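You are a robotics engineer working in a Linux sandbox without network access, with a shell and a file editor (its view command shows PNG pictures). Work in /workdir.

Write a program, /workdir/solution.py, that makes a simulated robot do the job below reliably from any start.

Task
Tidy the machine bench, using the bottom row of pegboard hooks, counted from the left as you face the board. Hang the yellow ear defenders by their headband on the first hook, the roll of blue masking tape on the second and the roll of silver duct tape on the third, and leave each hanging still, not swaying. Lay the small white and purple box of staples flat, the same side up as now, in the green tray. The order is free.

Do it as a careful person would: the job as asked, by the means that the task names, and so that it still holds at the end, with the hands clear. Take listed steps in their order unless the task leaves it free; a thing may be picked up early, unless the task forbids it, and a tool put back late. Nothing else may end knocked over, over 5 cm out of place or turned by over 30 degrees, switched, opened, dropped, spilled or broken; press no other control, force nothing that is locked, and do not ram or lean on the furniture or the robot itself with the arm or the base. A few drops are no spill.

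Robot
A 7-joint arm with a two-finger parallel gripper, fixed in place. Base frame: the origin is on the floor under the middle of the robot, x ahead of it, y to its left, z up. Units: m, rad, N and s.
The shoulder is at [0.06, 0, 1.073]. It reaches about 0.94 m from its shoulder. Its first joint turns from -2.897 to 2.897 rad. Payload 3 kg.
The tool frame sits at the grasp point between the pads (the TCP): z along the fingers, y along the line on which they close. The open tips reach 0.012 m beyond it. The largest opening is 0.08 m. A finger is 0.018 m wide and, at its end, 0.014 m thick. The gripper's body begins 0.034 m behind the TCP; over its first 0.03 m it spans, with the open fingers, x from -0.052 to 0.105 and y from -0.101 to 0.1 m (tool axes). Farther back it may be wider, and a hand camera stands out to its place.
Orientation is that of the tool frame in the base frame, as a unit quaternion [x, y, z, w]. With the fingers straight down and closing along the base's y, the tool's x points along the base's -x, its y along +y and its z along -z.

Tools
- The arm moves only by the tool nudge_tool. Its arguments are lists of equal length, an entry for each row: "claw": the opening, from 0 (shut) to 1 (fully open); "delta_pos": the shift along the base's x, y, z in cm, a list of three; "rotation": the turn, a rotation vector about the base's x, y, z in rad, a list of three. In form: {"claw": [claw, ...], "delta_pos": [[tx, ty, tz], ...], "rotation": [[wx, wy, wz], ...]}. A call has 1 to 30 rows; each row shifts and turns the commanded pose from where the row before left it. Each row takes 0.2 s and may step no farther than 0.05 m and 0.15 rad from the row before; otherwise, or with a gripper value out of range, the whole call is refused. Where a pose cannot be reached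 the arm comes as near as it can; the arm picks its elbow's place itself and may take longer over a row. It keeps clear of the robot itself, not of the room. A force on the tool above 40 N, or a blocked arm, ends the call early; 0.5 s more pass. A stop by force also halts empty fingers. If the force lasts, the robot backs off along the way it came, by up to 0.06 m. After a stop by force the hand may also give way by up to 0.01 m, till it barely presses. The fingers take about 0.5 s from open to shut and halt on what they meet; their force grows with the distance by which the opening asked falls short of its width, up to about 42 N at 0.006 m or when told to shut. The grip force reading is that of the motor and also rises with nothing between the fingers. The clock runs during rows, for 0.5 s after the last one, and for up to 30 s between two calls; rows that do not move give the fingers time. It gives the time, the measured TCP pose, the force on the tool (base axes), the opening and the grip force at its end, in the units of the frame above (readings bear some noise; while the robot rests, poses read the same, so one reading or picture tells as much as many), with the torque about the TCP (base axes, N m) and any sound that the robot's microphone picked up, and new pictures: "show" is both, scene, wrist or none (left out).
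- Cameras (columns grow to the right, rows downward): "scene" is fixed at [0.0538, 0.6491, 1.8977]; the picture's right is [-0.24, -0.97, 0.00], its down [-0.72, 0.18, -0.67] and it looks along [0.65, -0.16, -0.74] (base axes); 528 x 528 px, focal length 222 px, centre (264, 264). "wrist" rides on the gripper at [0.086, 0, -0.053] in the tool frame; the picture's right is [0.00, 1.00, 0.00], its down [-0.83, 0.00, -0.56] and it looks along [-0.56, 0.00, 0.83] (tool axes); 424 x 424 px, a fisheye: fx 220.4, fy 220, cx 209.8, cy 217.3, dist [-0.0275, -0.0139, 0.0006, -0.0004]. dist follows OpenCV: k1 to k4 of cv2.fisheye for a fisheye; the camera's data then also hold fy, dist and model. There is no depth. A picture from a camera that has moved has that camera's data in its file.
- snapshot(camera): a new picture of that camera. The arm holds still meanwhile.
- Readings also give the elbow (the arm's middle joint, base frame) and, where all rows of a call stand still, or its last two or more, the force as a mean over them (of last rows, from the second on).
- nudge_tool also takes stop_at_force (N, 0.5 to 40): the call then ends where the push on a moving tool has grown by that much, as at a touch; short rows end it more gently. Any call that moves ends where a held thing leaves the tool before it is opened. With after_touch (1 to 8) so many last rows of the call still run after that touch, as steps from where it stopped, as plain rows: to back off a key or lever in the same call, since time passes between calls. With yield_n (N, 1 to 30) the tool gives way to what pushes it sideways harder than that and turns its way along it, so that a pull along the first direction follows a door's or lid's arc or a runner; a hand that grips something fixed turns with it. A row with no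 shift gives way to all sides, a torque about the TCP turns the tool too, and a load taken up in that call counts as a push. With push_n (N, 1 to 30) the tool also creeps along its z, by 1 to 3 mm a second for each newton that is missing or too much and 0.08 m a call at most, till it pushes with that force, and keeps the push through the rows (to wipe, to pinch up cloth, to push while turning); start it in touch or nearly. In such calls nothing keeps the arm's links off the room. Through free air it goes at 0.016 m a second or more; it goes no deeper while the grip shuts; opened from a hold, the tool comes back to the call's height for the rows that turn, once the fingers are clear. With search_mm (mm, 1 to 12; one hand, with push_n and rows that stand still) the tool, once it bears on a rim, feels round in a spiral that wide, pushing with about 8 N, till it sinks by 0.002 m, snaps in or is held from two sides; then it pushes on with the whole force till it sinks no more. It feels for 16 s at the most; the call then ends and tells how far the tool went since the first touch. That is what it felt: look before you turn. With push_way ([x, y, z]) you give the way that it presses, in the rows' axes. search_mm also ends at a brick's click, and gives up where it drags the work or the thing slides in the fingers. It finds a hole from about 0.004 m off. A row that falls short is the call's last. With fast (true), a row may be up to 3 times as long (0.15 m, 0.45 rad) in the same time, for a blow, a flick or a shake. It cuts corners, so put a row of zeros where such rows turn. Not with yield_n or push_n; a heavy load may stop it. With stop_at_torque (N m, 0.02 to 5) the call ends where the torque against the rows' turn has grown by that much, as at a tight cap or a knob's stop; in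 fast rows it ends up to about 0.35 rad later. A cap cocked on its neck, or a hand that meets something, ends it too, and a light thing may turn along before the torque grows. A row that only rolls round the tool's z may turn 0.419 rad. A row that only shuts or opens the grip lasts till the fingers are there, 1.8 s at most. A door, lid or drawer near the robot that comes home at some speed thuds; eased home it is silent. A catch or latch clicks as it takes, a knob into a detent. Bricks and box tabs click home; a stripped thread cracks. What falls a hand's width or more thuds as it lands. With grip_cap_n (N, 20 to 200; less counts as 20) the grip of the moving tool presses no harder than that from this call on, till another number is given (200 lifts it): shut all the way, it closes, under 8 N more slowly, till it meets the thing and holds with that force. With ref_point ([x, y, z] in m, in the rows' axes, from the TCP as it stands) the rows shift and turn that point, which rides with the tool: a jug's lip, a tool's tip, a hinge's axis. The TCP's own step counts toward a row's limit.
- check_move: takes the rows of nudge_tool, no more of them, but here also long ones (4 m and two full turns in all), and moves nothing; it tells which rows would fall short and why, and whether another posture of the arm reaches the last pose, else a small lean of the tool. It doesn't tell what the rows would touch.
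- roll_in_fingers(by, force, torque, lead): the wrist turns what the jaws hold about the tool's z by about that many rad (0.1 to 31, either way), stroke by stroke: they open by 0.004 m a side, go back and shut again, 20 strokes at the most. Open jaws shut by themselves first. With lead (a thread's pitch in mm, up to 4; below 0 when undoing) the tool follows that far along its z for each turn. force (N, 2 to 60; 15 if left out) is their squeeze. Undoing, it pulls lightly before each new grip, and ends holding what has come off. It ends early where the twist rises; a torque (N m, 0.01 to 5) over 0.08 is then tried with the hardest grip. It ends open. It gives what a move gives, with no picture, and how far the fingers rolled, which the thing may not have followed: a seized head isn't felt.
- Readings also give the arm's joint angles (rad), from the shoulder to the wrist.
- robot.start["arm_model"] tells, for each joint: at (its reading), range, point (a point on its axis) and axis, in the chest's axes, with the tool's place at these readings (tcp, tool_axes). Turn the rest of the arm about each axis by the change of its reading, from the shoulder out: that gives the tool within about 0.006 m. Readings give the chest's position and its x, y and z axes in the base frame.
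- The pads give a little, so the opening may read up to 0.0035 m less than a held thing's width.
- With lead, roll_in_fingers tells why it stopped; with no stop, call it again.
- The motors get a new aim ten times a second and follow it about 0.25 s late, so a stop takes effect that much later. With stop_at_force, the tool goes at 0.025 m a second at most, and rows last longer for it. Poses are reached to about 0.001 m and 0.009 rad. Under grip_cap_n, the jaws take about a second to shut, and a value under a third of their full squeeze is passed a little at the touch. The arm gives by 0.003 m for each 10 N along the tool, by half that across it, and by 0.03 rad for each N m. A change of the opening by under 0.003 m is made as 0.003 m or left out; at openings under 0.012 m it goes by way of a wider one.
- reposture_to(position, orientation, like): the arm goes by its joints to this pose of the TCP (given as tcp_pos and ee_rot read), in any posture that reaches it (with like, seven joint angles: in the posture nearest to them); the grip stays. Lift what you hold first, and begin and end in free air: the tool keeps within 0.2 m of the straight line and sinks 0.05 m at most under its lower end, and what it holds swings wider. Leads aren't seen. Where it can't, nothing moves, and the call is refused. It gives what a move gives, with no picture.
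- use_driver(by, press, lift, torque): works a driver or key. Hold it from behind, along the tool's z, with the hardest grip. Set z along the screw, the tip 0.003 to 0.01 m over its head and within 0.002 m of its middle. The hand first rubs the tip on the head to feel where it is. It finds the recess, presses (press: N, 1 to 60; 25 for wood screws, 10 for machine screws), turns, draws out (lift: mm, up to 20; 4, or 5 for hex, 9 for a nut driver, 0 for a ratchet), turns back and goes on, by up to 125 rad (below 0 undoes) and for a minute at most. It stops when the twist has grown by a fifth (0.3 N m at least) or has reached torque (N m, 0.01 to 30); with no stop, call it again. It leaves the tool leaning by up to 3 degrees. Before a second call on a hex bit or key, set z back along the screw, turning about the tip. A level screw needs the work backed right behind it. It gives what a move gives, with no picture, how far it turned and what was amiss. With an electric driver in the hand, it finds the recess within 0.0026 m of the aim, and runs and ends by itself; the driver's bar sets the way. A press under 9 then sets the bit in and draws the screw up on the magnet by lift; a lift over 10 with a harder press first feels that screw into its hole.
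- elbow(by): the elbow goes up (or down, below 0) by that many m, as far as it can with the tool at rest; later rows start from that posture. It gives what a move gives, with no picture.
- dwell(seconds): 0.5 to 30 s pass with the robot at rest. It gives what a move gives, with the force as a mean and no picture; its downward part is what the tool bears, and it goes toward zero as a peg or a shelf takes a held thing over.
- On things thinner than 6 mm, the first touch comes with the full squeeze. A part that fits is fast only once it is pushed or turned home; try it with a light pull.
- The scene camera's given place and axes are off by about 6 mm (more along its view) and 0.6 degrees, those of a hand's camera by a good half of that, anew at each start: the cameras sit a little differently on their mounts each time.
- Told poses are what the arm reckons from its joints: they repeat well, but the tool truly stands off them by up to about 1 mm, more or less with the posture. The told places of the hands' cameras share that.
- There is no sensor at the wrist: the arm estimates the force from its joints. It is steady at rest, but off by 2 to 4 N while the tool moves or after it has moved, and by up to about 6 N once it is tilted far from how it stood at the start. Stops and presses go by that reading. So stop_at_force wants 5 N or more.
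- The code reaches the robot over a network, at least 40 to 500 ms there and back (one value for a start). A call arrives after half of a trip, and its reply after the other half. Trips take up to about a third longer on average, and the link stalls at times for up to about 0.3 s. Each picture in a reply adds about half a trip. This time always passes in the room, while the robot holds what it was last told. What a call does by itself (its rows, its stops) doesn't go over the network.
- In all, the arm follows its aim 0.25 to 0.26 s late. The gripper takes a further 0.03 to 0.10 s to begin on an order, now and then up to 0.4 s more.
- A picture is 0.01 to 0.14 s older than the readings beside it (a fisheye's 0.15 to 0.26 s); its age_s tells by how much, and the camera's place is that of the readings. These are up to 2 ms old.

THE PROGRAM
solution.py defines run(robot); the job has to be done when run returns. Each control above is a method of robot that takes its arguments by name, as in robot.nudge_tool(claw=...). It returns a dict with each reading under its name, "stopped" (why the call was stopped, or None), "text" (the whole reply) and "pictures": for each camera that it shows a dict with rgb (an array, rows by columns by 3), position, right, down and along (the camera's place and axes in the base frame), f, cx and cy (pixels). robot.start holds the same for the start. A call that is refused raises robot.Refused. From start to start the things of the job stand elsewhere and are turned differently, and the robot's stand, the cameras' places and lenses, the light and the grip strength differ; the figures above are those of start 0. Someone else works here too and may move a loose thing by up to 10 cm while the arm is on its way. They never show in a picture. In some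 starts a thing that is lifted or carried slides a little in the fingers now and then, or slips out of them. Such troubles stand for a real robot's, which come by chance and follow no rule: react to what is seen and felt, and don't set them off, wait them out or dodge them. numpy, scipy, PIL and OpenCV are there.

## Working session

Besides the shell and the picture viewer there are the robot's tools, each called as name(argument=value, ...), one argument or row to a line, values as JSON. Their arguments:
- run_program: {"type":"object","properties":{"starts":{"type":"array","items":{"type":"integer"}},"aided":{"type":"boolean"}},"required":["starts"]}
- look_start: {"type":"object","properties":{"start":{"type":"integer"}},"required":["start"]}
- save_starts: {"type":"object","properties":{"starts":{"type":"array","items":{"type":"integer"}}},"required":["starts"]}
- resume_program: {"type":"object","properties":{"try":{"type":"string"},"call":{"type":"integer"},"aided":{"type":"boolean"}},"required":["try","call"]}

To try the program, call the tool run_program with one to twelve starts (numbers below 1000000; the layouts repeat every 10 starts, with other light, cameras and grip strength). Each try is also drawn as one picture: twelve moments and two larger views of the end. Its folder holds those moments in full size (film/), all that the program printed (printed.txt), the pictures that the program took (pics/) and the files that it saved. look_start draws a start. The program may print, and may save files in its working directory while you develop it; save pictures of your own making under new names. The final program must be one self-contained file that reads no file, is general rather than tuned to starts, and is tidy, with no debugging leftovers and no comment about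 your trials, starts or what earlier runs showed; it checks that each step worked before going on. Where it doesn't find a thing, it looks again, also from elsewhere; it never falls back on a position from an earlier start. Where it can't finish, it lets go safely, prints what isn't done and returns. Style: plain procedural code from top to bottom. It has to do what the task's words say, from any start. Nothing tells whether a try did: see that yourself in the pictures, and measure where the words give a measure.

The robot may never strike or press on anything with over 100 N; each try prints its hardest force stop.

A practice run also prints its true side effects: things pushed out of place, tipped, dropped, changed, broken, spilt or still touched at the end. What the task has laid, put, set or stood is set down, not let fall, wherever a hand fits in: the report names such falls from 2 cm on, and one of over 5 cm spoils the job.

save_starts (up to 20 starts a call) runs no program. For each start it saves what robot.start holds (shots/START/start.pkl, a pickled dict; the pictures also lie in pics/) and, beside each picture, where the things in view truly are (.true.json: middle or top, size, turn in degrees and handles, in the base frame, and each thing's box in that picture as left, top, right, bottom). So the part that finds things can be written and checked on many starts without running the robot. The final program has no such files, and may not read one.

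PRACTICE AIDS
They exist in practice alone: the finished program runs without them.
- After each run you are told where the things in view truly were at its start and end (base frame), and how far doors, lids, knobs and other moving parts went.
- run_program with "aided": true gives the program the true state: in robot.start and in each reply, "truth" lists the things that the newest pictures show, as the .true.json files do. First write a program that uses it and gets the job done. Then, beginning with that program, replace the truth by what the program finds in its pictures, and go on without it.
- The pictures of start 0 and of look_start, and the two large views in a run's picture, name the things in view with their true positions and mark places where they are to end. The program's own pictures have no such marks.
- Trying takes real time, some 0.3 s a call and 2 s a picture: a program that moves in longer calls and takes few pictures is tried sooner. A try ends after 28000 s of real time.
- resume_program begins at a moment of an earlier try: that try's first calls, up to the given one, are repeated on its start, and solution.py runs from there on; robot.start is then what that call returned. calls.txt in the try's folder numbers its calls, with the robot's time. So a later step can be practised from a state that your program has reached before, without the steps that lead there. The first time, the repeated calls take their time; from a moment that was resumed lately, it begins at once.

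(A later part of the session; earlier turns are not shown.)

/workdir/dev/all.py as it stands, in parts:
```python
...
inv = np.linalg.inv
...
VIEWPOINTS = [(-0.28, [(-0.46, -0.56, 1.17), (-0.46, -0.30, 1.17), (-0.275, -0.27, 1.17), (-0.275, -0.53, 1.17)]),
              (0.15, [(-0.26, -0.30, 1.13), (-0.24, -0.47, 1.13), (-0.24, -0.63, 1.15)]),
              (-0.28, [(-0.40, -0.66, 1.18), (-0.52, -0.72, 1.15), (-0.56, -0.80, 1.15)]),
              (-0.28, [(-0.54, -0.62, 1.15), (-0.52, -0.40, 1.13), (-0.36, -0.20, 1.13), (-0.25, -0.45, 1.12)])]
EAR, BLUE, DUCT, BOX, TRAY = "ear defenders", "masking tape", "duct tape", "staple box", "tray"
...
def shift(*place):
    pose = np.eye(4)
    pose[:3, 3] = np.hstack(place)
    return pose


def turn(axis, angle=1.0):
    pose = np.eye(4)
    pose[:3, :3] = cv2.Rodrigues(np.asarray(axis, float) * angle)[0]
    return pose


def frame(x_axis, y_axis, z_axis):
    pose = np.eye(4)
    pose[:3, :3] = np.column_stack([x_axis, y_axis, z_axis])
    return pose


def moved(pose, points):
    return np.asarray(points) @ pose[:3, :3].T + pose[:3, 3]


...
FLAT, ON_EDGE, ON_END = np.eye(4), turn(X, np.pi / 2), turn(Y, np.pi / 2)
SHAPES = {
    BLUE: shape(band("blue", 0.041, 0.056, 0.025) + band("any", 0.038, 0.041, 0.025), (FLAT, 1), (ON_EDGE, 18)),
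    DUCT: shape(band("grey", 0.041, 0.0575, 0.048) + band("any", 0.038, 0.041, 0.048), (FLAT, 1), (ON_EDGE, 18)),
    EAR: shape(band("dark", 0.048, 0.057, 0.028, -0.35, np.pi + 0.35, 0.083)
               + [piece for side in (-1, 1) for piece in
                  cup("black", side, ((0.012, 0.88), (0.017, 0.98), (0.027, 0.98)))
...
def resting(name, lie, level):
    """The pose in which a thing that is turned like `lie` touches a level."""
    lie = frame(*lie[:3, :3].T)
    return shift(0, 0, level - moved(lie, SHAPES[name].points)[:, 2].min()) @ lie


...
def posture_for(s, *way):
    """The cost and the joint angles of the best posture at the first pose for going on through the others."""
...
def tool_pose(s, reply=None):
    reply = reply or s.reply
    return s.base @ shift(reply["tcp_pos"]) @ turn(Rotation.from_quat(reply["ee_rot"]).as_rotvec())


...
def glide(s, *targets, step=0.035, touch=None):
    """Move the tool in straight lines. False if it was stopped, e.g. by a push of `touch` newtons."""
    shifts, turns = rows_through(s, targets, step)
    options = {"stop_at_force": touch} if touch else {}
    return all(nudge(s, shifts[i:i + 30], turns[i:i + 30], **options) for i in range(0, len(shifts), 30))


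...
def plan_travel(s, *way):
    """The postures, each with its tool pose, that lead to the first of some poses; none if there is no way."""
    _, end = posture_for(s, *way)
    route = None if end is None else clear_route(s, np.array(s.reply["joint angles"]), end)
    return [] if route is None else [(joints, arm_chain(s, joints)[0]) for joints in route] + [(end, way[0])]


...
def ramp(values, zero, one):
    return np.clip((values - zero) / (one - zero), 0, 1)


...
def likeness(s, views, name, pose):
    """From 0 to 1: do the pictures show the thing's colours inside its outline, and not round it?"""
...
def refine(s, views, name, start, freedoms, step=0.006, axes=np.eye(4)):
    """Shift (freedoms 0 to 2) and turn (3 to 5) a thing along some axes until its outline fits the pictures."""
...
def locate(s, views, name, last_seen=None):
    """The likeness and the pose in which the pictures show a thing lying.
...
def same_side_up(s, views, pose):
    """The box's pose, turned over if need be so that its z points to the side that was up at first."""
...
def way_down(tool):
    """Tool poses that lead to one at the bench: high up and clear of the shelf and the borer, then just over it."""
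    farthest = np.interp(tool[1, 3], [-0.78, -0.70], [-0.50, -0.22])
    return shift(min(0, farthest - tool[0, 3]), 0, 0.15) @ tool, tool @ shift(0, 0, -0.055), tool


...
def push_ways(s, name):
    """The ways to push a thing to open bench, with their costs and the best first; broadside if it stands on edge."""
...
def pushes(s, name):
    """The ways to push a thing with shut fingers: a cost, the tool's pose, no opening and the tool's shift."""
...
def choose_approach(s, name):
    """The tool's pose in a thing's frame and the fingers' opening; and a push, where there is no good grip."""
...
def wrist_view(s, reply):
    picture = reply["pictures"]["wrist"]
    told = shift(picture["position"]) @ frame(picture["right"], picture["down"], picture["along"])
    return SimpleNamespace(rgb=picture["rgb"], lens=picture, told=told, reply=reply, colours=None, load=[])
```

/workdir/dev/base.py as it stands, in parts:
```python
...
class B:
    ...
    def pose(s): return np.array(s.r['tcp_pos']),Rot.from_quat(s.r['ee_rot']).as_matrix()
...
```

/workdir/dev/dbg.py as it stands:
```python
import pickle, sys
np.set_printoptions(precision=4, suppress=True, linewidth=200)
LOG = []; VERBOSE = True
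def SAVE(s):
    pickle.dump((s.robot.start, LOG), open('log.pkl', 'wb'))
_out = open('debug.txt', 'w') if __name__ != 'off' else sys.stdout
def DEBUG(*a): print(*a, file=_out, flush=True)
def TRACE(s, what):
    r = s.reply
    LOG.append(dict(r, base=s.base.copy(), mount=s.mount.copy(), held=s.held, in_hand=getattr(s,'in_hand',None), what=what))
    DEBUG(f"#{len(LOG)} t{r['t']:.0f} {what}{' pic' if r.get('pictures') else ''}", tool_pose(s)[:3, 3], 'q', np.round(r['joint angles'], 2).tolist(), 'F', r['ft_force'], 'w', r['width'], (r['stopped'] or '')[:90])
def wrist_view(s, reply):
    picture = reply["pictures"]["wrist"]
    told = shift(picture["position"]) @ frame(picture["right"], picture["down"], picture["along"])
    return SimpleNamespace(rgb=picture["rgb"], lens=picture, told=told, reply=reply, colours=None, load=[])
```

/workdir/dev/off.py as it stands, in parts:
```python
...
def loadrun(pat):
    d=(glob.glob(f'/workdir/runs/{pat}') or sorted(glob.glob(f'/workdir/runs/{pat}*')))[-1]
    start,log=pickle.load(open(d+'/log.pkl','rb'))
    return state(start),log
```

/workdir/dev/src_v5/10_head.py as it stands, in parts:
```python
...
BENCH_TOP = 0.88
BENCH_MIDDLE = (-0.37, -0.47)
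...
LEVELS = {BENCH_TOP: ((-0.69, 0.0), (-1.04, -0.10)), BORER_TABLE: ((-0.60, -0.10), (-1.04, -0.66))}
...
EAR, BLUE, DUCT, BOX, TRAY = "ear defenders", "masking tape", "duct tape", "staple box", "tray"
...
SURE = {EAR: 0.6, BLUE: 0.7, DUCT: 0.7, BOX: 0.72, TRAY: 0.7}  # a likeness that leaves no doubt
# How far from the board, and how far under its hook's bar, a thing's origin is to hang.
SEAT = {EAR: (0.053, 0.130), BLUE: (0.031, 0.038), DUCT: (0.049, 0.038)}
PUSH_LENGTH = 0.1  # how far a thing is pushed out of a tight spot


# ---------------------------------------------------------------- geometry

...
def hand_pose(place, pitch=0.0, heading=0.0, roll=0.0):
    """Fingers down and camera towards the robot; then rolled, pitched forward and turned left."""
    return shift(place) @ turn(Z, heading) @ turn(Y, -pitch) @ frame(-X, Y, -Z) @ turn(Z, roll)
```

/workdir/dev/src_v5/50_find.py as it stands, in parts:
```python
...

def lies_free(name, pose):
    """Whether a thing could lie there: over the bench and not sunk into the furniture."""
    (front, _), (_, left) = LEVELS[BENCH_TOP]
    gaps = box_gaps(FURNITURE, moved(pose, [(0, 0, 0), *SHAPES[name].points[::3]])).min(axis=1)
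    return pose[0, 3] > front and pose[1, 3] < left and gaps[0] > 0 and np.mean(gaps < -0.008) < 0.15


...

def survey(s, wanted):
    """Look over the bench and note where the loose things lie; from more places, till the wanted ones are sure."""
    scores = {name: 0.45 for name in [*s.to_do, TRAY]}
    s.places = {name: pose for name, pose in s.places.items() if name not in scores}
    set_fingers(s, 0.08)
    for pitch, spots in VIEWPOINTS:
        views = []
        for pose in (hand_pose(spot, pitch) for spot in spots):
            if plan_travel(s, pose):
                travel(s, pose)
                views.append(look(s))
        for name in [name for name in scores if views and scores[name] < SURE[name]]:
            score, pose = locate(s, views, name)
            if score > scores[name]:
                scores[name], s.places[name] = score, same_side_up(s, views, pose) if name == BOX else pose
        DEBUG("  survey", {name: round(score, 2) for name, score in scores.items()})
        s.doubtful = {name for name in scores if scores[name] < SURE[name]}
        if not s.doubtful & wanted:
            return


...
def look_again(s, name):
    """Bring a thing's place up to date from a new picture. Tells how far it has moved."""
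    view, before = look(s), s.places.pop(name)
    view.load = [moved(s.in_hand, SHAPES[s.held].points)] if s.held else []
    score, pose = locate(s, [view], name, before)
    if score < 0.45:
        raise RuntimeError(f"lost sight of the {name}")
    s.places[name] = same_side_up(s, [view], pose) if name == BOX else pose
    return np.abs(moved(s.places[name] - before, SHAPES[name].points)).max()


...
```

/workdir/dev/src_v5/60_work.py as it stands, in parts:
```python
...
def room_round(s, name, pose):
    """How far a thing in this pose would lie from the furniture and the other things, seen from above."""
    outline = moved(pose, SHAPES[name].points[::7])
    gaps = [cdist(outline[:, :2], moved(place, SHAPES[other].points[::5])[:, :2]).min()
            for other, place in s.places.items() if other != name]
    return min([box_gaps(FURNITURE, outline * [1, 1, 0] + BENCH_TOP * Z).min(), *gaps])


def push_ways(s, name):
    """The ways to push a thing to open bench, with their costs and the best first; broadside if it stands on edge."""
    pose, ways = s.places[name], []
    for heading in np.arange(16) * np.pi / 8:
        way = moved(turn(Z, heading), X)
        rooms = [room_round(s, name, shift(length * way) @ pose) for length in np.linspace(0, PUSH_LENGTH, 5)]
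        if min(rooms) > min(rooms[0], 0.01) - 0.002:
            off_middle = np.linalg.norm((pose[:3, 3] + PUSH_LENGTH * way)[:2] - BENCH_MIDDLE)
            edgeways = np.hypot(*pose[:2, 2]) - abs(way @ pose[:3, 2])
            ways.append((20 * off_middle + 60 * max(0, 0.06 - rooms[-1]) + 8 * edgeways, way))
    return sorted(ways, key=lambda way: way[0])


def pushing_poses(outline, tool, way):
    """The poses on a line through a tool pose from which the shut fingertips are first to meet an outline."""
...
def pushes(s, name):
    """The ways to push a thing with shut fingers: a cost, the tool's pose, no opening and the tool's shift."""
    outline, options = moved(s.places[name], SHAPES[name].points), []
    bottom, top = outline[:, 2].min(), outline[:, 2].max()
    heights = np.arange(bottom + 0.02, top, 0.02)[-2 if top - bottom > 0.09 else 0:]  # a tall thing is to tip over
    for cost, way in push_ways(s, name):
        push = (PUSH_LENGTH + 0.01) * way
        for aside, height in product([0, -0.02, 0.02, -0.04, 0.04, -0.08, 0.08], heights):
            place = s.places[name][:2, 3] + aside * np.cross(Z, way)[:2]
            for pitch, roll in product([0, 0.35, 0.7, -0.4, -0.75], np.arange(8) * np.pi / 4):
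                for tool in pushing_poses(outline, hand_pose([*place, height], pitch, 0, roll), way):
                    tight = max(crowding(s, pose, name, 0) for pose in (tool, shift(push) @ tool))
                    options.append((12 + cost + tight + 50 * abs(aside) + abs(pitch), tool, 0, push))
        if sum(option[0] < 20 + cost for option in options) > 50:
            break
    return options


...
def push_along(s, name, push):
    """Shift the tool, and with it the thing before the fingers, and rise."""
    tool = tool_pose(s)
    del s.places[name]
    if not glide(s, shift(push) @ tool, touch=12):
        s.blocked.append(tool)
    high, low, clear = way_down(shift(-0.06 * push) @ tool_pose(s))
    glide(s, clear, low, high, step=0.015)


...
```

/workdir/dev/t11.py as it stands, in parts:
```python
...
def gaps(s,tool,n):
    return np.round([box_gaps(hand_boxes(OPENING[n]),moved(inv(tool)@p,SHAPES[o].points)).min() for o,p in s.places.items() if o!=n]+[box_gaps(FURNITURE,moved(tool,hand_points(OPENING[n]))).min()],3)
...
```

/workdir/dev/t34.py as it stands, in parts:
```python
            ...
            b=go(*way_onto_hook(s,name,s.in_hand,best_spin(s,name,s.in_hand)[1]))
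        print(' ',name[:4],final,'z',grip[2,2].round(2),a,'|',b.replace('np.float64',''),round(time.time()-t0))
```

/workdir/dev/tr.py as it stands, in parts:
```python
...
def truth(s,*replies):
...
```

View /workdir/dev/z.png

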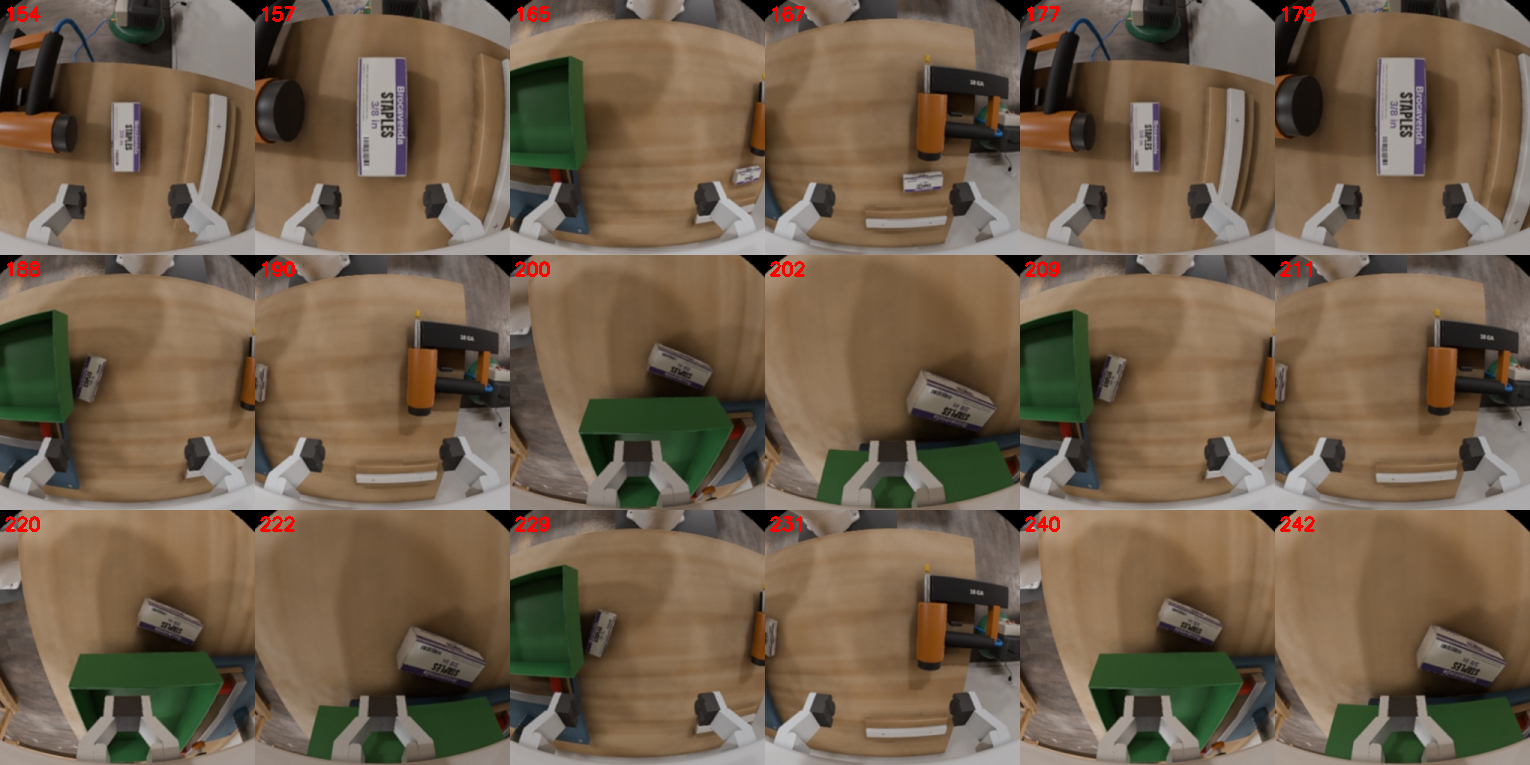

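```bash
cd /workdir/dev; cat tr.py; cat off.py | head -20; cat t37.py | head -40
```

```text
from off import *
NAMES={'ear defenders':EAR,'masking tape':BLUE,'duct tape':DUCT,'staple box':BOX,'offcuts tray':TRAY}
def truth(s,*replies):
    out={}
    for r in replies:
      for t in r.get('truth',[]):
        if t['name'] in NAMES and 'centre' in t and t['centre'][2]<1.1:
            n=NAMES[t['name']]
            P=s.base@shift(t['centre'])@turn(Z,np.radians(t['yaw']))
            if n==EAR: P=P@shift(0,-0.044,0)@turn(X,-0.2)
            if n==TRAY: P=P@turn(Z,np.pi/2)
            out[n]=P
    return out
def surveys():
    for d in sorted(glob.glob('/workdir/runs/012_*')):
        s,log=loadrun(d.split('/')[-1]); s.base=log[-1]['base']; s.mount=log[-1]['mount']
        L=[l for l in log if l.get('pictures')][-4:]
        yield d.split('/')[-1],s,[wrist_view(s,l) for l in L],truth(s,*L)
def pics(pat='01[34]_*'):
    for d in sorted(glob.glob('/workdir/runs/'+pat)):
        if not glob.glob(d+'/log.pkl'): continue
        s,log=loadrun(d.split('/')[-1]); s.base=log[-1]['base']; s.mount=log[-1]['mount']
        for i,l in enumerate(log):
            if l.get('pictures') and np.allclose(l['base'],s.base):
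                s.reply=l; yield d.split('/')[-1],i,s,l,wrist_view(s,l)
def share(s,v,name,P):
    colours(s,v); px=project(s,v,moved(P,SHAPES[name].points)); return sample(v.seen,px).mean()
# offline harness: load sources
import glob, pickle, sys, time
src=''.join(open(f).read() for f in sorted(glob.glob('/workdir/dev/src/[0-9]*.py')))+open('/workdir/dev/dbg.py').read()
exec(compile(src,'all.py','exec'))
open('/workdir/dev/all.py','w').write(src)
class FakeRobot:
    class Refused(Exception): pass
    def __init__(self,start): self.start=start
def state(start):
    s=SimpleNamespace(robot=FakeRobot(start),reply=start,base=np.eye(4),mount=np.eye(4),opening=0.08,held=None,knows_room=True,places={},doubtful=set(),label_up=1,undisturbed=True,blocked=[])
    s.white=np.median(start['pictures']['wrist']['rgb'][388:408,170:250].reshape(-1,3),axis=0)+2
    return s
def loadrun(pat):
    d=(glob.glob(f'/workdir/runs/{pat}') or sorted(glob.glob(f'/workdir/runs/{pat}*')))[-1]
    start,log=pickle.load(open(d+'/log.pkl','rb'))
    return state(start),log
# Monte Carlo coverage of the approach planner
from tr import *
import off
off.DEBUG=lambda *a:None
run,name,lie,N=sys.argv[1],{'ear':EAR,'blue':BLUE,'duct':DUCT,'box':BOX}[sys.argv[2]],sys.argv[3],int(sys.argv[4])
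s,log=loadrun(run); s.base=log[-1]['base']; s.mount=log[-1]['mount']; s.reply=log[23]
s.hooks={EAR:np.array([0,-0.075,1.503]),BLUE:np.array([0,-0.329,1.503]),DUCT:np.array([0,-0.5576,1.503])}
places=truth(s,*log[14:24]); order=[EAR,DUCT,BLUE,BOX]
places={k:v for k,v in places.items() if k==TRAY or order.index(k)>order.index(name)}
cg=carrying_grips(s,name); off.carrying_grips=lambda s,n:cg
L={'flat':SHAPES[name].lies[0][0],'edge':ON_EDGE,'end':ON_END,'down':turn(X,np.pi)}[lie]
area=eval(sys.argv[5]) if len(sys.argv)>5 else ((-0.3,0),(-0.72,-0.3))
rng=np.random.default_rng(int(run[-1])); res=[]
while len(res)<N:
    P=shift(rng.uniform(*area[0]),rng.uniform(*area[1]),0)@turn(Z,rng.uniform(0,6.28))@resting(name,L,BENCH_TOP)
    s.places=dict(places)
    if room_round(s,name,P)<0.0 : continue
    s.places[name]=P; t0=time.time()
    try:
        grip,opening,push=choose_approach(s,name); T=s.places[name]@grip; r='grip' if push is None else 'push'
        if not plan_travel(s,*way_down(T)): r='noway'
        extra=f'z{T[:3,2].round(2)} rel{(T-P)[:3,3].round(3)} {None if push is None else push.round(2)}'
    except RuntimeError as e: r='none'; extra=''
    res.append(r)
    if r!='grip': print(r,P[:3,3].round(3),'y',P[:2,1].round(2),extra,round(time.time()-t0),flush=True)
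print({k:res.count(k) for k in set(res)})
```

```bash
cd /workdir/dev; cat > t51.py <<'EOF'
from tr import *
import json
s,log=loadrun('021_start69'); s.base=log[-1]['base']; s.mount=np.eye(4); s.reply=log[23]
d='/workdir/runs/027_start219929/pics/'
def load(n,width):
    p=json.load(open(d+f'{n:03d}_wrist.json')); p['rgb']=cv2.imread(d+f'{n:03d}_wrist.png')[...,::-1].copy()
    cam=shift(p['position'])@frame(p['right'],p['down'],p['along'])
    u,_,vt=np.linalg.svd(cam[:3,:3]); cam[:3,:3]=u@vt
    l=[l for l in log if l.get('pictures')][-1]; v=wrist_view(s,l)
    T=cam@inv(v.told)@inv(s.base)@tool_pose(s,l)
    return wrist_view(s,dict(pictures={'wrist':p},tcp_pos=T[:3,3],ee_rot=Rotation.from_matrix(T[:3,:3]).as_quat(),width=width))
s.white=np.median(cv2.imread(sorted(glob.glob(d+'000*wrist.png')+glob.glob(d+'00*wrist.png'))[0])[...,::-1][388:408,170:250].reshape(-1,3),axis=0)+2
if __name__=='__main__':
  for sv,lk in (((188,190,193,196),(200,202)),((209,211,213,216),(220,222))):
    views=[load(n,0.08) for n in sv]
    s.places={}
    for name in (BOX,TRAY):
        sc,s.places[name]=locate(s,views,name); print(name,sc,s.places[name][:3,3],s.places[name][:3,2])
    s.places[BOX]=same_side_up(s,views,s.places[BOX])
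    grip,op,push=choose_approach(s,BOX); print('plan',(s.places[BOX]@grip)[:3,3],push)
    for n in lk:
        v=load(n,0.0); sc,P=locate(s,[v],BOX,s.places[BOX]); s.places[BOX]=same_side_up(s,[v],P)
        print(n,'tool',tool_pose(s,v.reply)[:3,3],'z',tool_pose(s,v.reply)[:3,2],'target',(s.places[BOX]@grip)[:3,3])
EOF
python t51.py 2>&1 | cut -c1-220
```

```text
  settle staple box [-0.45   -0.6331  0.9   ] z [0.32 0.95 0.  ] 2.81 0.78
  settle staple box [-0.4511 -0.639   0.8925] z [0. 0. 1.] 2.81 0.75
staple box 0.7826343 [-0.45   -0.6331  0.9   ] [0.3243 0.9459 0.    ]
  settle tray [-0.4892 -0.8269  0.96  ] z [0. 0. 1.] 0.02 0.94
tray 0.9446627 [-0.4892 -0.8269  0.96  ] [0. 0. 1.]
  label 0.33
  cheapest 14 None
  cheapest 24.82 ('tool x', array([-0.,  1.,  0.]), 'z', array([ 0.,  0., -1.]), 'at', array([-0.5226, -0.6199,  0.92  ]), (0, array([0.1016, 0.0421, 0.    ])))
plan [-0.5226 -0.6199  0.92  ] [0.1016 0.0421 0.    ]
  settle staple box [-0.4496 -0.6271  0.9   ] z [0.34 0.94 0.  ] 2.8 0.79
  label 0.27
200 tool [-0.5216 -0.6185  1.0701] z [ 0.0017  0.005  -1.    ] target [-0.522 -0.613  0.92 ]
  settle staple box [-0.4492 -0.6271  0.9   ] z [0.34 0.94 0.  ] 2.79 0.73
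  label 1.51
202 tool [-0.5217 -0.6156  0.9758] z [ 0.0023 -0.0029 -1.    ] target [-0.5216 -0.6125  0.92  ]
  settle staple box [-0.45   -0.6327  0.9   ] z [0.32 0.95 0.  ] 2.82 0.78
  settle staple box [-0.4515 -0.6386  0.8925] z [0. 0. 1.] 2.82 0.76
staple box 0.7821096 [-0.45   -0.6327  0.9   ] [0.3184 0.9479 0.    ]
  settle tray [-0.4892 -0.8269  0.96  ] z [0. 0. 1.] 0.02 0.94
tray 0.943623 [-0.4892 -0.8269  0.96  ] [0. 0. 1.]
  label 0.19
  cheapest 14 None
  cheapest 24.61 ('tool x', array([-0.,  1.,  0.]), 'z', array([ 0.,  0., -1.]), 'at', array([-0.5226, -0.6195,  0.92  ]), (0, array([0.1016, 0.0421, 0.    ])))
plan [-0.5226 -0.6195  0.92  ] [0.1016 0.0421 0.    ]
  settle staple box [-0.4496 -0.6275  0.9   ] z [0.34 0.94 0.  ] 2.8 0.79
  label 0.26
220 tool [-0.5209 -0.6181  1.0698] z [-0.0014  0.0006 -1.    ] target [-0.522  -0.6129  0.92  ]
  settle staple box [-0.4489 -0.6275  0.9   ] z [0.35 0.94 0.  ] 2.79 0.71
  settle staple box [-0.4504 -0.635   0.8925] z [0. 0. 1.] 2.78 0.75
  settle staple box [-0.4542 -0.6255  0.9   ] z [0.34 0.94 0.  ] 2.8 0.72
  label 1.63
222 tool [-0.5214 -0.615   0.9757] z [ 0.0025  0.0028 -1.    ] target [-0.521 -0.612  0.92 ]
```

```bash
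cd /workdir/dev; cat > t52.py <<'EOF'
# margin of the located box lie over the quarter-turned lie, on logged survey stages
from tr import *
import off
off.DEBUG=lambda *a:None
def rival(s,views,pose):
    level=moved(pose,SHAPES[BOX].points)[:,2].min()
    other=shift(pose[:2,3],0)@resting(BOX,pose@turn(X,np.pi/2),level)
    return likeness(s,views,BOX,refine(s,views,BOX,other,(0,1,5)))
for d in sorted(glob.glob('/workdir/runs/'+sys.argv[1])):
    if not glob.glob(d+'/log.pkl'): continue
    s,log=loadrun(d.split('/')[-1]); s.base=log[-1]['base']; s.mount=log[-1]['mount']
    groups={}; last=None; out=[]
    for i,l in enumerate(log):
        if l.get('pictures') and np.allclose(l['base'],s.base) and not l['held']:
            T=tool_pose(s,l)
            for k,(p,spots) in enumerate(VIEWPOINTS):
                for j,sp in enumerate(spots):
                    if np.linalg.norm(T[:3,3]-sp)<0.004:
                        if last is None or last[0]!=k or j<=last[1]: out.append((k,[]))
                        out[-1][1].append(l); last=(k,j)
    seen=set()
    for k,L in out:
        tt=[t for l in L for t in l.get('truth',[]) if t['name']=='staple box']
        if not tt: continue
        key=(k,tuple(tt[0]['centre']))
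        if key in seen: continue
        seen.add(key)
        views=[wrist_view(s,l) for l in L]; sc,P=locate(s,views,BOX)
        if sc<0.45: continue
        c=moved(s.base,tt[0]['centre'])
        print(d[-11:],k,'true',c.round(3),tt[0]['tilt'],'err',(P[:3,3]-c).round(3),'score %.2f margin %.2f'%(sc,sc-rival(s,views,P)),flush=True)
EOF
(python t52.py '01[5-9]_*' > o1.txt 2>&1 &) ; timeout 560 python t52.py '02[0-4]_*' > o2.txt 2>&1; sleep 5; cat o1.txt o2.txt | wc -l; cat o1.txt o2.txt | awk '{print $NF, $0}' | sort -n | cut -d' ' -f2- | head -24; cat o1.txt o2.txt | awk '{print $NF}' | sort -n | tr '\n' ' '
```

```text
117
015_start17 0 true [-0.462 -0.814  0.94 ] 0 err [-0.    -0.004 -0.002] score 0.89 margin -0.01
017_start25 0 true [-0.498 -0.795  0.94 ] 0 err [-0.001 -0.005 -0.002] score 0.83 margin -0.01
017_start25 3 true [-0.498 -0.795  0.94 ] 0 err [-0.001  0.001  0.005] score 0.76 margin 0.00
015_start18 0 true [-0.25  -0.171  0.892] 0 err [0.002 0.001 0.   ] score 0.84 margin 0.01
017_start31 0 true [-0.498 -0.794  0.94 ] 0 err [0.    0.003 0.005] score 0.81 margin 0.01
016_start22 0 true [-0.486 -0.795  0.94 ] 0 err [-0.     0.003  0.005] score 0.70 margin 0.02
/015_start1 0 true [-0.307 -0.316  0.892] 0 err [ 0.001 -0.     0.   ] score 0.92 margin 0.03
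015_start19 0 true [-0.297 -0.233  0.892] 0 err [-0.002 -0.     0.   ] score 0.93 margin 0.03
/018_start2 2 true [-0.435 -0.416  0.91 ] 20 err [-0.     0.004 -0.001] score 0.85 margin 0.04
015_start17 0 true [-0.295 -0.17   0.892] 0 err [0.    0.002 0.   ] score 0.84 margin 0.04
015_start18 0 true [-0.316 -0.241  0.892] 0 err [0.001 0.001 0.   ] score 0.92 margin 0.04
/020_start8 0 true [-0.237 -0.345  0.901] 31 err [-0.002  0.001  0.002] score 0.87 margin 0.05
015_start19 0 true [-0.299 -0.222  0.892] 0 err [-0.001 -0.001  0.   ] score 0.94 margin 0.05
015_start19 0 true [-0.301 -0.213  0.892] 0 err [-0.001 -0.001  0.   ] score 0.93 margin 0.06
021_start68 0 true [-0.249 -0.171  0.892] 0 err [0.001 0.001 0.   ] score 0.86 margin 0.06
024_start80 1 true [-0.385 -0.607  0.892] 0 err [0.001 0.    0.   ] score 0.85 margin 0.06
/020_start8 0 true [-0.238 -0.345  0.901] 31 err [-0.001  0.001  0.003] score 0.88 margin 0.07
/020_start8 0 true [-0.248 -0.171  0.892] 0 err [0.001 0.    0.   ] score 0.86 margin 0.07
016_start28 0 true [-0.248 -0.172  0.892] 0 err [0.002 0.002 0.   ] score 0.87 margin 0.07
/018_start2 3 true [-0.435 -0.416  0.91 ] 20 err [0.001 0.001 0.   ] score 0.83 margin 0.08
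/020_start4 0 true [-0.574 -0.426  0.892] 180 err [-0.001  0.001  0.   ] score 0.82 margin 0.08
015_start17 0 true [-0.295 -0.166  0.892] 0 err [0.001 0.001 0.   ] score 0.80 margin 0.08
017_start25 2 true [-0.297 -0.343  0.892] 0 err [0.    0.002 0.   ] score 0.92 margin 0.08
017_start25 2 true [-0.498 -0.795  0.94 ] 0 err [ 0.    -0.002 -0.002] score 0.93 margin 0.08
-0.01 -0.01 0.00 0.01 0.01 0.02 0.03 0.03 0.04 0.04 0.04 0.05 0.05 0.06 0.06 0.06 0.07 0.07 0.07 0.08 0.08 0.08 0.08 0.08 0.09 0.09 0.09 0.09 0.10 0.10 0.10 0.10 0.10 0.11 0.11 0.11 0.11 0.11 0.11 0.11 0.11 0.11 0.11 0.12 0.12 0.12 0.12 0.12 0.12 0.12 0.12 0.12 0.12 0.13 0.13 0.13 0.13 0.13 0.13 0.13 0.13 0.13 0.13 0.14 0.14 0.14 0.14 0.14 0.14 0.14 0.14 0.14 0.14 0.14 0.14 0.14 0.14 0.14 0.14 0.14 0.14 0.14 0.14 0.14 0.14 0.15 0.15 0.15 0.15 0.15 0.15 0.15 0.15 0.15 0.15 0.15 0.15 0.15 0.15 0.15 0.15 0.15 0.15 0.16 0.16 0.16 0.16 0.16 0.16 0.16 0.16 0.16 0.16 0.17 0.17 0.17 0.20 
```

```bash
cd /workdir/dev; python - <<'EOF'
def sub(p,a,b):
    t=open(p).read(); assert t.count(a)==1,(p,a,t.count(a)); open(p,'w').write(t.replace(a,b))
sub('src/10_head.py','''# How far from the board,''','''FAINT = 0.45  # a likeness that is too poor to go by
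# How far from the board,''')
sub('src/50_find.py','''def survey(s, wanted):''','''def lie_is_plain(s, views, score, pose):
    """From 0 to 1: how clearly the box fits better so than tipped over. From some sides the two look alike."""
    level = moved(pose, SHAPES[BOX].points)[:, 2].min()
    tipped = shift(pose[:2, 3], 0) @ resting(BOX, pose @ ON_EDGE, level)
    return ramp(score - likeness(s, views, BOX, refine(s, views, BOX, tipped, (0, 1, 5))), -0.04, 0.1)


def survey(s, wanted):''')
sub('src/50_find.py','scores = {name: 0.45 for name in [*s.to_do, TRAY]}','scores = dict.fromkeys([*s.to_do, TRAY], FAINT)')
sub('src/50_find.py','''            score, pose = locate(s, views, name)
''','''            score, pose = locate(s, views, name)
            if name == BOX and score > FAINT:
                score = FAINT + (score - FAINT) * lie_is_plain(s, views, score, pose)
''')
sub('src/50_find.py','if score < 0.45:','if score < FAINT:')
sub('src/60_work.py','''    heights = np.arange(bottom + 0.02, top, 0.02)[-2 if top - bottom > 0.09 else 0:]  # a tall thing is to tip over
''','''    heights = np.arange(bottom + 0.02, top - 0.002, 0.02)[-2 if top - bottom > 0.09 else 0:]  # a tall thing is to tip
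''')
sub('src/60_work.py','''    if not glide(s, shift(push) @ tool, touch=12):
        s.blocked.append(tool)
''','''    s.blocked.append(tool)  # if the thing stays put, another push is tried next
    glide(s, shift(push) @ tool, touch=12)
''')
EOF
cat > t53.py <<'EOF'
from t51 import *
import off
views=[load(n,0.08) for n in (188,190,193,196)]
sc,P=locate(s,views,BOX); print('plain',lie_is_plain(s,views,sc,P))
s.places={TRAY:locate(s,views,TRAY)[1]}
for Q in (P, shift(-0.451,-0.639,0.8925)@turn(Z,2.81)):
    s.places[BOX]=Q; s.blocked=[]
    for k in range(3):
        grip,op,push=choose_approach(s,BOX); s.blocked.append(Q@grip)
for n,L in ((EAR,ON_END),(DUCT,ON_EDGE),(BLUE,ON_EDGE),(BOX,ON_END),(BLUE,FLAT),(DUCT,FLAT)):
    o=moved(resting(n,L,.88),SHAPES[n].points)[:,2]; b,t=o.min(),o.max(); print(n,np.arange(b+.02,t,.02)[-2:],np.arange(b+.02,t-.002,.02)[-2:])
EOF
python t53.py 2>&1 | cut -c1-200; cat d_scatter_tail.py
```

```text
  settle staple box [-0.45   -0.6331  0.9   ] z [0.32 0.95 0.  ] 2.81 0.78
  settle staple box [-0.4511 -0.639   0.8925] z [0. 0. 1.] 2.81 0.75
plain 0.48971927
  settle tray [-0.4892 -0.8269  0.96  ] z [0. 0. 1.] 0.02 0.94
  cheapest 14 None
  cheapest inf None
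Traceback (most recent call last):
  File "/workdir/dev/t53.py", line 9, in <module>
    grip,op,push=choose_approach(s,BOX); s.blocked.append(Q@grip)
                 ~~~~~~~~~~~~~~~^^^^^^^
  File "all.py", line 1021, in choose_approach
    raise RuntimeError(f"there is no room for the hand at the {name}")
RuntimeError: there is no room for the hand at the staple box


_find_hooks = find_hooks
def find_hooks(s):
    """dev: drop things in odd poses first"""
    s.hooks = _find_hooks(s)
    rng = np.random.default_rng(int(s.robot.start['pictures']['wrist']['rgb'].sum()))
    survey(s, set(s.to_do))
    for name in SCATTER:
        try:
            push = approach(s, name)
            pick_up(s, name)
            for _ in range(2000):
                area = {EAR: ((-0.3, -0.14), (-0.62, -0.42))}.get(name, ((-0.5, -0.2), (-0.62, -0.33)))
                tilt = rng.uniform(1.0, 1.6)
                a = rng.choice([-1.57, 1.57]) + rng.normal() * 0.3 if name == EAR else rng.uniform(0, 6.28)
                place = [rng.uniform(*area[0]), rng.uniform(*area[1]), rng.uniform(0.98, 1.1)]
                P = shift(place) @ turn(Z, rng.uniform(0, 6.28)) @ turn([np.cos(a), np.sin(a), 0], tilt)
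                T = P @ inv(s.in_hand)
                hand = moved(T, hand_points(0.08))
                if box_gaps(FURNITURE, hand).min() < 0.02 or hand[:, 2].min() < 0.985 or room_round(s, name, P) < 0.03 or T[2, 2] > 0.1: continue
                if posture_for(s, T)[0] < 2.5: break
            travel(s, shift(min(0, -0.25 - T[0, 3]), 0, 0.1) @ T, T)
            glide(s, T)
            s.held = None
            set_fingers(s, 0.08)
            DEBUG("SCATTERED", name, P[:3, 3])
            glide(s, shift(-0.03, 0, 0.05) @ T)
        except (RuntimeError, s.robot.Refused) as trouble:
            DEBUG("scatter trouble", trouble)
            back_off(s)
        s.undisturbed = False
        if name != SCATTER[-1]: survey(s, set(s.to_do))
    s.places = {}
    return s.hooks
```

```bash
cd /workdir/dev; A='((-0.62,-0.36),(-0.655,-0.60))'; (timeout 550 python t37.py 021_start69 box flat 24 "$A" > o1.txt 2>&1 &); timeout 550 python t37.py 021_start60 box edge 24 "$A" > o2.txt 2>&1; sleep 20; cut -c1-150 o1.txt; echo; cut -c1-150 o2.txt
```

```text
push [-0.394 -0.639  0.892] y [ 0.6 -0.8] z[ 0.  0. -1.] rel[0.073 0.013 0.008] [-0.1   0.04  0.  ] 32
push [-0.418 -0.616  0.892] y [0.51 0.86] z[ 0.  0. -1.] rel[-0.08   0.01   0.008] [0.1  0.04 0.  ] 33
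none [-0.506 -0.628  0.892] y [-0.4   0.92]  21
none [-0.619 -0.609  0.892] y [0.11 0.99]  11
push [-0.542 -0.614  0.892] y [-0.98 -0.18] z[ 0.  0. -1.] rel[0.043 0.025 0.008] [-0.1   0.04  0.  ] 31
push [-0.417 -0.601  0.892] y [0.09 1.  ] z[-0.39 -0.   -0.92] rel[0.08  0.01  0.008] [-0.1   0.04  0.  ] 29
push [-0.476 -0.604  0.892] y [-0.53  0.85] z[-0.39  0.   -0.92] rel[0.08  0.01  0.008] [-0.1   0.04  0.  ] 29
push [-0.524 -0.622  0.892] y [-0.14 -0.99] z[ 0.  0. -1.] rel[0.078 0.02  0.008] [-0.11  0.    0.  ] 29
push [-0.414 -0.644  0.892] y [-0.38  0.92] z[ 0.  0. -1.] rel[0.062 0.04  0.008] [-0.11  0.    0.  ] 27
push [-0.561 -0.634  0.892] y [ 0.7  -0.72] z[ 0.  0. -1.] rel[0.062 0.04  0.008] [-0.11  0.    0.  ] 27
push [-0.417 -0.651  0.892] y [0.42 0.91] z[ 0.  0. -1.] rel[-0.062  0.04   0.008] [0.11 0.   0.  ] 23

none [-0.454 -0.64   0.9  ] y [-0.  0.]  12
none [-0.616 -0.61   0.9  ] y [0. 0.]  13
push [-0.462 -0.615  0.9  ] y [ 0. -0.] z[-0.39 -0.   -0.92] rel[0.08 0.01 0.  ] [-0.1   0.04  0.  ] 17
push [-0.574 -0.608  0.9  ] y [ 0. -0.] z[-0.39 -0.   -0.92] rel[0.062 0.04  0.   ] [-0.11  0.    0.  ] 18
none [-0.542 -0.632  0.9  ] y [-0.  0.]  15
none [-0.46  -0.634  0.9  ] y [0. 0.]  14
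none [-0.494 -0.606  0.9  ] y [0. 0.]  18
none [-0.527 -0.624  0.9  ] y [-0. -0.]  22
none [-0.465 -0.636  0.9  ] y [-0. -0.]  18
push [-0.598 -0.609  0.9  ] y [0. 0.] z[-0.39 -0.   -0.92] rel[ 0.027  0.055 -0.   ] [-0.1  -0.04  0.  ] 20
push [-0.558 -0.607  0.9  ] y [-0.  0.] z[-0.39 -0.   -0.92] rel[0.062 0.04  0.   ] [-0.11  0.    0.  ] 18
none [-0.533 -0.647  0.9  ] y [-0. -0.]  13
none [-0.413 -0.642  0.9  ] y [-0.  0.]  14
none [-0.515 -0.644  0.9  ] y [-0.  0.]  17
none [-0.568 -0.603  0.9  ] y [-0. -0.]  22
none [-0.593 -0.62   0.9  ] y [0. 0.]  15
none [-0.506 -0.602  0.9  ] y [-0. -0.]  17
{'none': 13, 'grip': 7, 'push': 4}
```

```bash
cd /workdir/dev; tail -1 o1.txt; python - <<'EOF'
def sub(p,a,b):
    t=open(p).read(); assert t.count(a)==1,(p,a,t.count(a)); open(p,'w').write(t.replace(a,b))
sub('src/10_head.py','''PUSH_LENGTH = 0.1  # how far a thing is pushed out of a tight spot
''','''PUSH_LENGTH = 0.1  # how far a thing is pushed out of a tight spot
# How the hand may lean for such a push: its pitch and heading.
LEANS = [(0, 0), (0.35, 0), (0.7, 0), (-0.4, 0), (-0.75, 0), (0.5, 1.6), (0.5, -1.6), (0.7, -0.8), (0.7, -2.4)]
''')
sub('src/60_work.py','''            for pitch, roll in product([0, 0.35, 0.7, -0.4, -0.75], np.arange(8) * np.pi / 4):
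                for tool in pushing_poses(outline, hand_pose([*place, height], pitch, 0, roll), way):
''','''            for (pitch, heading), roll in product(LEANS, np.arange(8) * np.pi / 4):
                for tool in pushing_poses(outline, hand_pose([*place, height], pitch, heading, roll), way):
''')
sub('src/60_work.py','''        if min(rooms) > min(rooms[0], 0.01) - 0.002:
            off_middle = np.linalg.norm((pose[:3, 3] + PUSH_LENGTH * way)[:2] - BENCH_MIDDLE)
''','''        end, beyond = (pose[:3, 3] + length * way for length in (PUSH_LENGTH, 2 * PUSH_LENGTH))
        if min(rooms) > min(rooms[0], 0.01) - 0.002 and over_bench(beyond):
            off_middle = np.linalg.norm(end[:2] - BENCH_MIDDLE)
''')
sub('src/50_find.py','''def lies_free(name, pose):
    """Whether a thing could lie there: over the bench and not sunk into the furniture."""
    (front, _), (_, left) = LEVELS[BENCH_TOP]
''','''def over_bench(place):
    (front, _), (_, left) = LEVELS[BENCH_TOP]
    return place[0] > front and place[1] < left


def lies_free(name, pose):
    """Whether a thing could lie there: over the bench and not sunk into the furniture."""
''')
sub('src/50_find.py','return pose[0, 3] > front and pose[1, 3] < left and gaps[0] > 0','return over_bench(pose[:3, 3]) and gaps[0] > 0')
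EOF
sed -i "s/'y',P\[:2,1\].round(2)/'x',P[:2,0].round(2)/" t37.py
A='((-0.62,-0.36),(-0.655,-0.60))'; (timeout 570 python t37.py 021_start69 box edge 16 "$A" > o1.txt 2>&1 &); timeout 570 python t37.py 021_start60 box edge 24 "$A" > o2.txt 2>&1; cut -c1-150 o1.txt; echo; cut -c1-150 o2.txt
```

```text
push [-0.417 -0.651  0.892] y [0.42 0.91] z[ 0.  0. -1.] rel[-0.062  0.04   0.008] [0.11 0.   0.  ] 23
push [-0.418 -0.616  0.9  ] x [ 0.86 -0.51] z[-0.01 -0.48 -0.88] rel[-0.062  0.04   0.   ] [0.11 0.   0.  ] 45
none [-0.506 -0.628  0.9  ] x [0.92 0.4 ]  24
none [-0.619 -0.609  0.9  ] x [ 0.99 -0.11]  21
push [-0.542 -0.614  0.9  ] x [-0.18  0.98] z[-0.01 -0.48 -0.88] rel[0.027 0.03  0.   ] [-0.08  0.08  0.  ] 32
push [-0.417 -0.601  0.9  ] x [ 1.   -0.09] z[-0.01 -0.48 -0.88] rel[-0.073  0.013  0.   ] [0.1  0.04 0.  ] 38
push [-0.476 -0.604  0.9  ] x [0.85 0.53] z[-0.01 -0.48 -0.88] rel[0.073 0.013 0.   ] [-0.1   0.04  0.  ] 31
none [-0.524 -0.622  0.9  ] x [-0.99  0.14]  25
push [-0.414 -0.644  0.9  ] x [0.92 0.38] z[-0.01 -0.48 -0.88] rel[0.073 0.013 0.   ] [-0.1   0.04  0.  ] 34
none [-0.561 -0.634  0.9  ] x [-0.72 -0.7 ]  18
push [-0.417 -0.651  0.9  ] x [ 0.91 -0.42] z[-0.01 -0.48 -0.88] rel[-0.07  0.04  0.  ] [0.11 0.   0.  ] 23
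{'grip': 6, 'push': 6, 'none': 4}

push [-0.417 -0.625  0.892] y [ 0.67 -0.74] z[ 0.  0. -1.] rel[0.073 0.013 0.008] [-0.1   0.04  0.  ] 36
none [-0.433 -0.654  0.892] y [-0.7  -0.72]  33
none [-0.606 -0.648  0.892] y [0.57 0.82]  47
{'none': 5, 'grip': 9, 'push': 10}

none [-0.454 -0.64   0.9  ] x [0.97 0.25]  27
push [-0.616 -0.61   0.9  ] x [ 0.85 -0.52] z[-0.01  0.48 -0.88] rel[-0.066 -0.01   0.   ] [0.08 0.08 0.  ] 20
push [-0.462 -0.615  0.9  ] x [-0.96 -0.27] z[-0.01 -0.48 -0.88] rel[0.073 0.013 0.   ] [-0.1   0.04  0.  ] 32
none [-0.574 -0.608  0.9  ] x [-0.97 -0.26]  17
none [-0.542 -0.632  0.9  ] x [0.98 0.18]  28
push [-0.46  -0.634  0.9  ] x [ 1.   -0.02] z[-0.01 -0.48 -0.88] rel[0.078 0.02  0.   ] [-0.11  0.    0.  ] 35
none [-0.494 -0.606  0.9  ] x [ 0.91 -0.41]  29
none [-0.527 -0.624  0.9  ] x [-0.44  0.9 ]  26
push [-0.465 -0.636  0.9  ] x [-0.78  0.63] z[-0.01 -0.48 -0.88] rel[-0.062  0.04   0.   ] [0.11 0.   0.  ] 29
none [-0.598 -0.609  0.9  ] x [ 0.23 -0.97]  17
push [-0.558 -0.607  0.9  ] x [0.93 0.36] z[-0.01 -0.48 -0.88] rel[0.01 0.04 0.  ] [0.11 0.   0.  ] 21
none [-0.533 -0.647  0.9  ] x [-0.95  0.31]  18
push [-0.413 -0.642  0.9  ] x [0.95 0.32] z[-0.01 -0.48 -0.88] rel[0.073 0.013 0.   ] [-0.1   0.04  0.  ] 23
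push [-0.515 -0.644  0.9  ] x [0.84 0.54] z[-0.01 -0.48 -0.88] rel[0.002 0.04  0.   ] [0.11 0.   0.  ] 24
none [-0.568 -0.603  0.9  ] x [-0.66  0.75]  24
none [-0.593 -0.62   0.9  ] x [ 0.9  -0.44]  21
none [-0.506 -0.602  0.9  ] x [-1.  0.]  25
{'push': 7, 'grip': 7, 'none': 10}
```

```bash
cd /workdir/dev; cat > t54.py <<'EOF'
from tr import *
import off
off.DEBUG=lambda *a:None
run=sys.argv[1]
s,log=loadrun(run); s.base=log[-1]['base']; s.mount=log[-1]['mount']; s.reply=log[23]
print('robot',s.base[:3,3])
tray=truth(s,*log[14:24])[TRAY]
for x,y,h in eval(sys.argv[2]):
    P=shift(x,y,0)@turn(Z,h)@resting(BOX,ON_EDGE,BENCH_TOP); s.places={TRAY:tray,BOX:P}
    o=pushes(s,BOX); print(x,y,h)
    for c,w in push_ways(s,BOX):
        oo=[a for a in o if np.allclose(a[3],0.11*w)]; f=sorted([a for a in oo if a[0]<1e9],key=lambda a:a[0])
        print('  way',w[:2].round(2),round(c,1),len(oo),len(f),[(round(a[0]),a[1][:2,3].round(2).tolist(),a[1][:2,2].round(1).tolist(),round(posture_for(s,*way_down(a[1]))[0],1)) for a in f[:2]], sum(posture_for(s,*way_down(a[1]))[0]<99 for a in f[:40]))
EOF
python t54.py 021_start60 '[(-0.506,-0.602,0),(-0.454,-0.64,0.25)]' > o2.txt & python t54.py 021_start69 '[(-0.524,-0.622,-0.14),(-0.619,-0.609,-0.11)]' > o1.txt; wait; sed 's/np.float64//g' o2.txt o1.txt | cut -c1-170
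```

```text
robot [-0.8772 -0.3929  0.    ]
-0.506 -0.602 0
  way [0.38 0.92] 2.7 98 0 [] 0
  way [0. 1.] 2.8 78 0 [] 0
  way [0.71 0.71] 4.1 96 0 [] 0
  way [-0.38  0.92] 4.2 100 0 [] 0
  way [-0.71  0.71] 6.7 94 0 [] 0
  way [0.92 0.38] 7.0 88 8 [(22, [-0.58, -0.59], [-0.0, -0.5], inf), (24, [-0.59, -0.59], [0.3, 0.0], inf)] 0
  way [ 0.92 -0.38] 11.3 99 0 [] 0
  way [1. 0.] 11.4 98 5 [(25, [-0.58, -0.58], [-0.0, -0.5], inf), (26, [-0.58, -0.58], [-0.0, -0.5], inf)] 0
-0.454 -0.64 0.25
  way [0. 1.] 2.4 82 0 [] 0
  way [-0.38  0.92] 3.0 83 0 [] 0
  way [0.38 0.92] 3.4 80 0 [] 0
  way [-0.71  0.71] 4.8 86 0 [] 0
  way [0.71 0.71] 5.9 80 0 [] 0
  way [-0.92  0.38] 9.0 88 1 [(27, [-0.38, -0.63], [-0.0, -0.5], inf)] 0
  way [0.92 0.38] 10.9 90 0 [] 0
robot [-0.8772 -0.4929  0.    ]
-0.524 -0.622 -0.14
  way [0.38 0.92] 2.9 93 0 [] 0
  way [0. 1.] 3.3 80 0 [] 0
  way [0.71 0.71] 3.9 74 0 [] 0
  way [-0.38  0.92] 5.1 86 0 [] 0
  way [0.92 0.38] 6.5 92 2 [(21, [-0.6, -0.61], [-0.0, -0.5], inf), (28, [-0.6, -0.61], [0.3, 0.0], inf)] 0
  way [-0.71  0.71] 8.0 60 0 [] 0
  way [1. 0.] 12.3 94 4 [(31, [-0.6, -0.6], [-0.0, -0.5], inf), (35, [-0.59, -0.6], [-0.0, -0.5], inf)] 0
-0.619 -0.609 -0.11
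  way [0.38 0.92] 4.6 85 8 [(19, [-0.64, -0.65], [0.3, 0.0], inf), (19, [-0.68, -0.64], [0.6, 0.0], inf)] 0
  way [0. 1.] 5.1 80 4 [(20, [-0.66, -0.65], [0.3, 0.0], inf), (26, [-0.66, -0.65], [0.3, 0.0], inf)] 0
  way [0.71 0.71] 5.6 70 13 [(20, [-0.7, -0.63], [0.3, 0.0], inf), (20, [-0.7, -0.63], [0.3, 0.0], inf)] 0
  way [0.92 0.38] 7.9 104 22 [(22, [-0.7, -0.62], [0.4, -0.5], inf), (22, [-0.7, -0.62], [-0.0, -0.5], inf)] 0
  way [1. 0.] 12.6 92 15 [(26, [-0.7, -0.59], [-0.0, -0.5], inf), (27, [-0.7, -0.59], [0.4, -0.5], inf)] 0
```

```bash
cd /workdir/dev; sed -i 's/(PUSH_LENGTH, 2 \* PUSH_LENGTH))/(PUSH_LENGTH, 1.5 * PUSH_LENGTH))/' src/60_work.py; cat > t55.py <<'EOF'
# chain of pushes until a grip
from tr import *
import off
off.DEBUG=lambda *a:None
run,lie,N=sys.argv[1],sys.argv[2],int(sys.argv[3])
s,log=loadrun(run); s.base=log[-1]['base']; s.mount=log[-1]['mount']; s.reply=log[23]
tray=truth(s,*log[14:24])[TRAY]
L={'flat':FLAT,'edge':ON_EDGE,'end':ON_END,'down':turn(X,np.pi)}[lie]
area=eval(sys.argv[4]); rng=np.random.default_rng(int(run[-1])); res=[]
while len(res)<N:
    P=shift(rng.uniform(*area[0]),rng.uniform(*area[1]),0)@turn(Z,rng.uniform(0,6.28))@resting(BOX,L,BENCH_TOP)
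    s.places={TRAY:tray}
    if room_round(s,BOX,P)<0.003 or moved(P,SHAPES[BOX].points)[:,1].min()<-0.665 and P[0,3]>-0.62: continue
    story=[P[:2,3].round(3).tolist(),P[:2,0].round(1).tolist()]
    for k in range(4):
        s.places[BOX]=P
        try: grip,opening,push=choose_approach(s,BOX)
        except RuntimeError: r='none'; break
        if not plan_travel(s,*way_down(P@grip)): r='noway'; break
        if push is None: r='grip'; break
        story.append(((P@grip)[:2,2].round(1).tolist(),push[:2].round(2).tolist())); P=shift(push*0.9)@P; r='loop'
    res.append(r)
    if r!='grip' or k: print(r,*story,flush=True)
print({k:res.count(k) for k in set(res)})
EOF
A='((-0.6,-0.38),(-0.655,-0.58))'; (python t55.py 021_start69 flat 24 "$A" > o1.txt 2>&1; python t55.py 021_start69 edge 20 "$A" >> o1.txt 2>&1) & (python t55.py 021_start60 flat 24 "$A" > o2.txt 2>&1; python t55.py 021_start60 edge 20 "$A" >> o2.txt 2>&1); wait; cat o1.txt o2.txt | grep -v '^grip' | cut -c1-150
```

```text
Still running in the background as job /tmp/bash_jobs.1000/998669ed13c5 (pid 9212).
```

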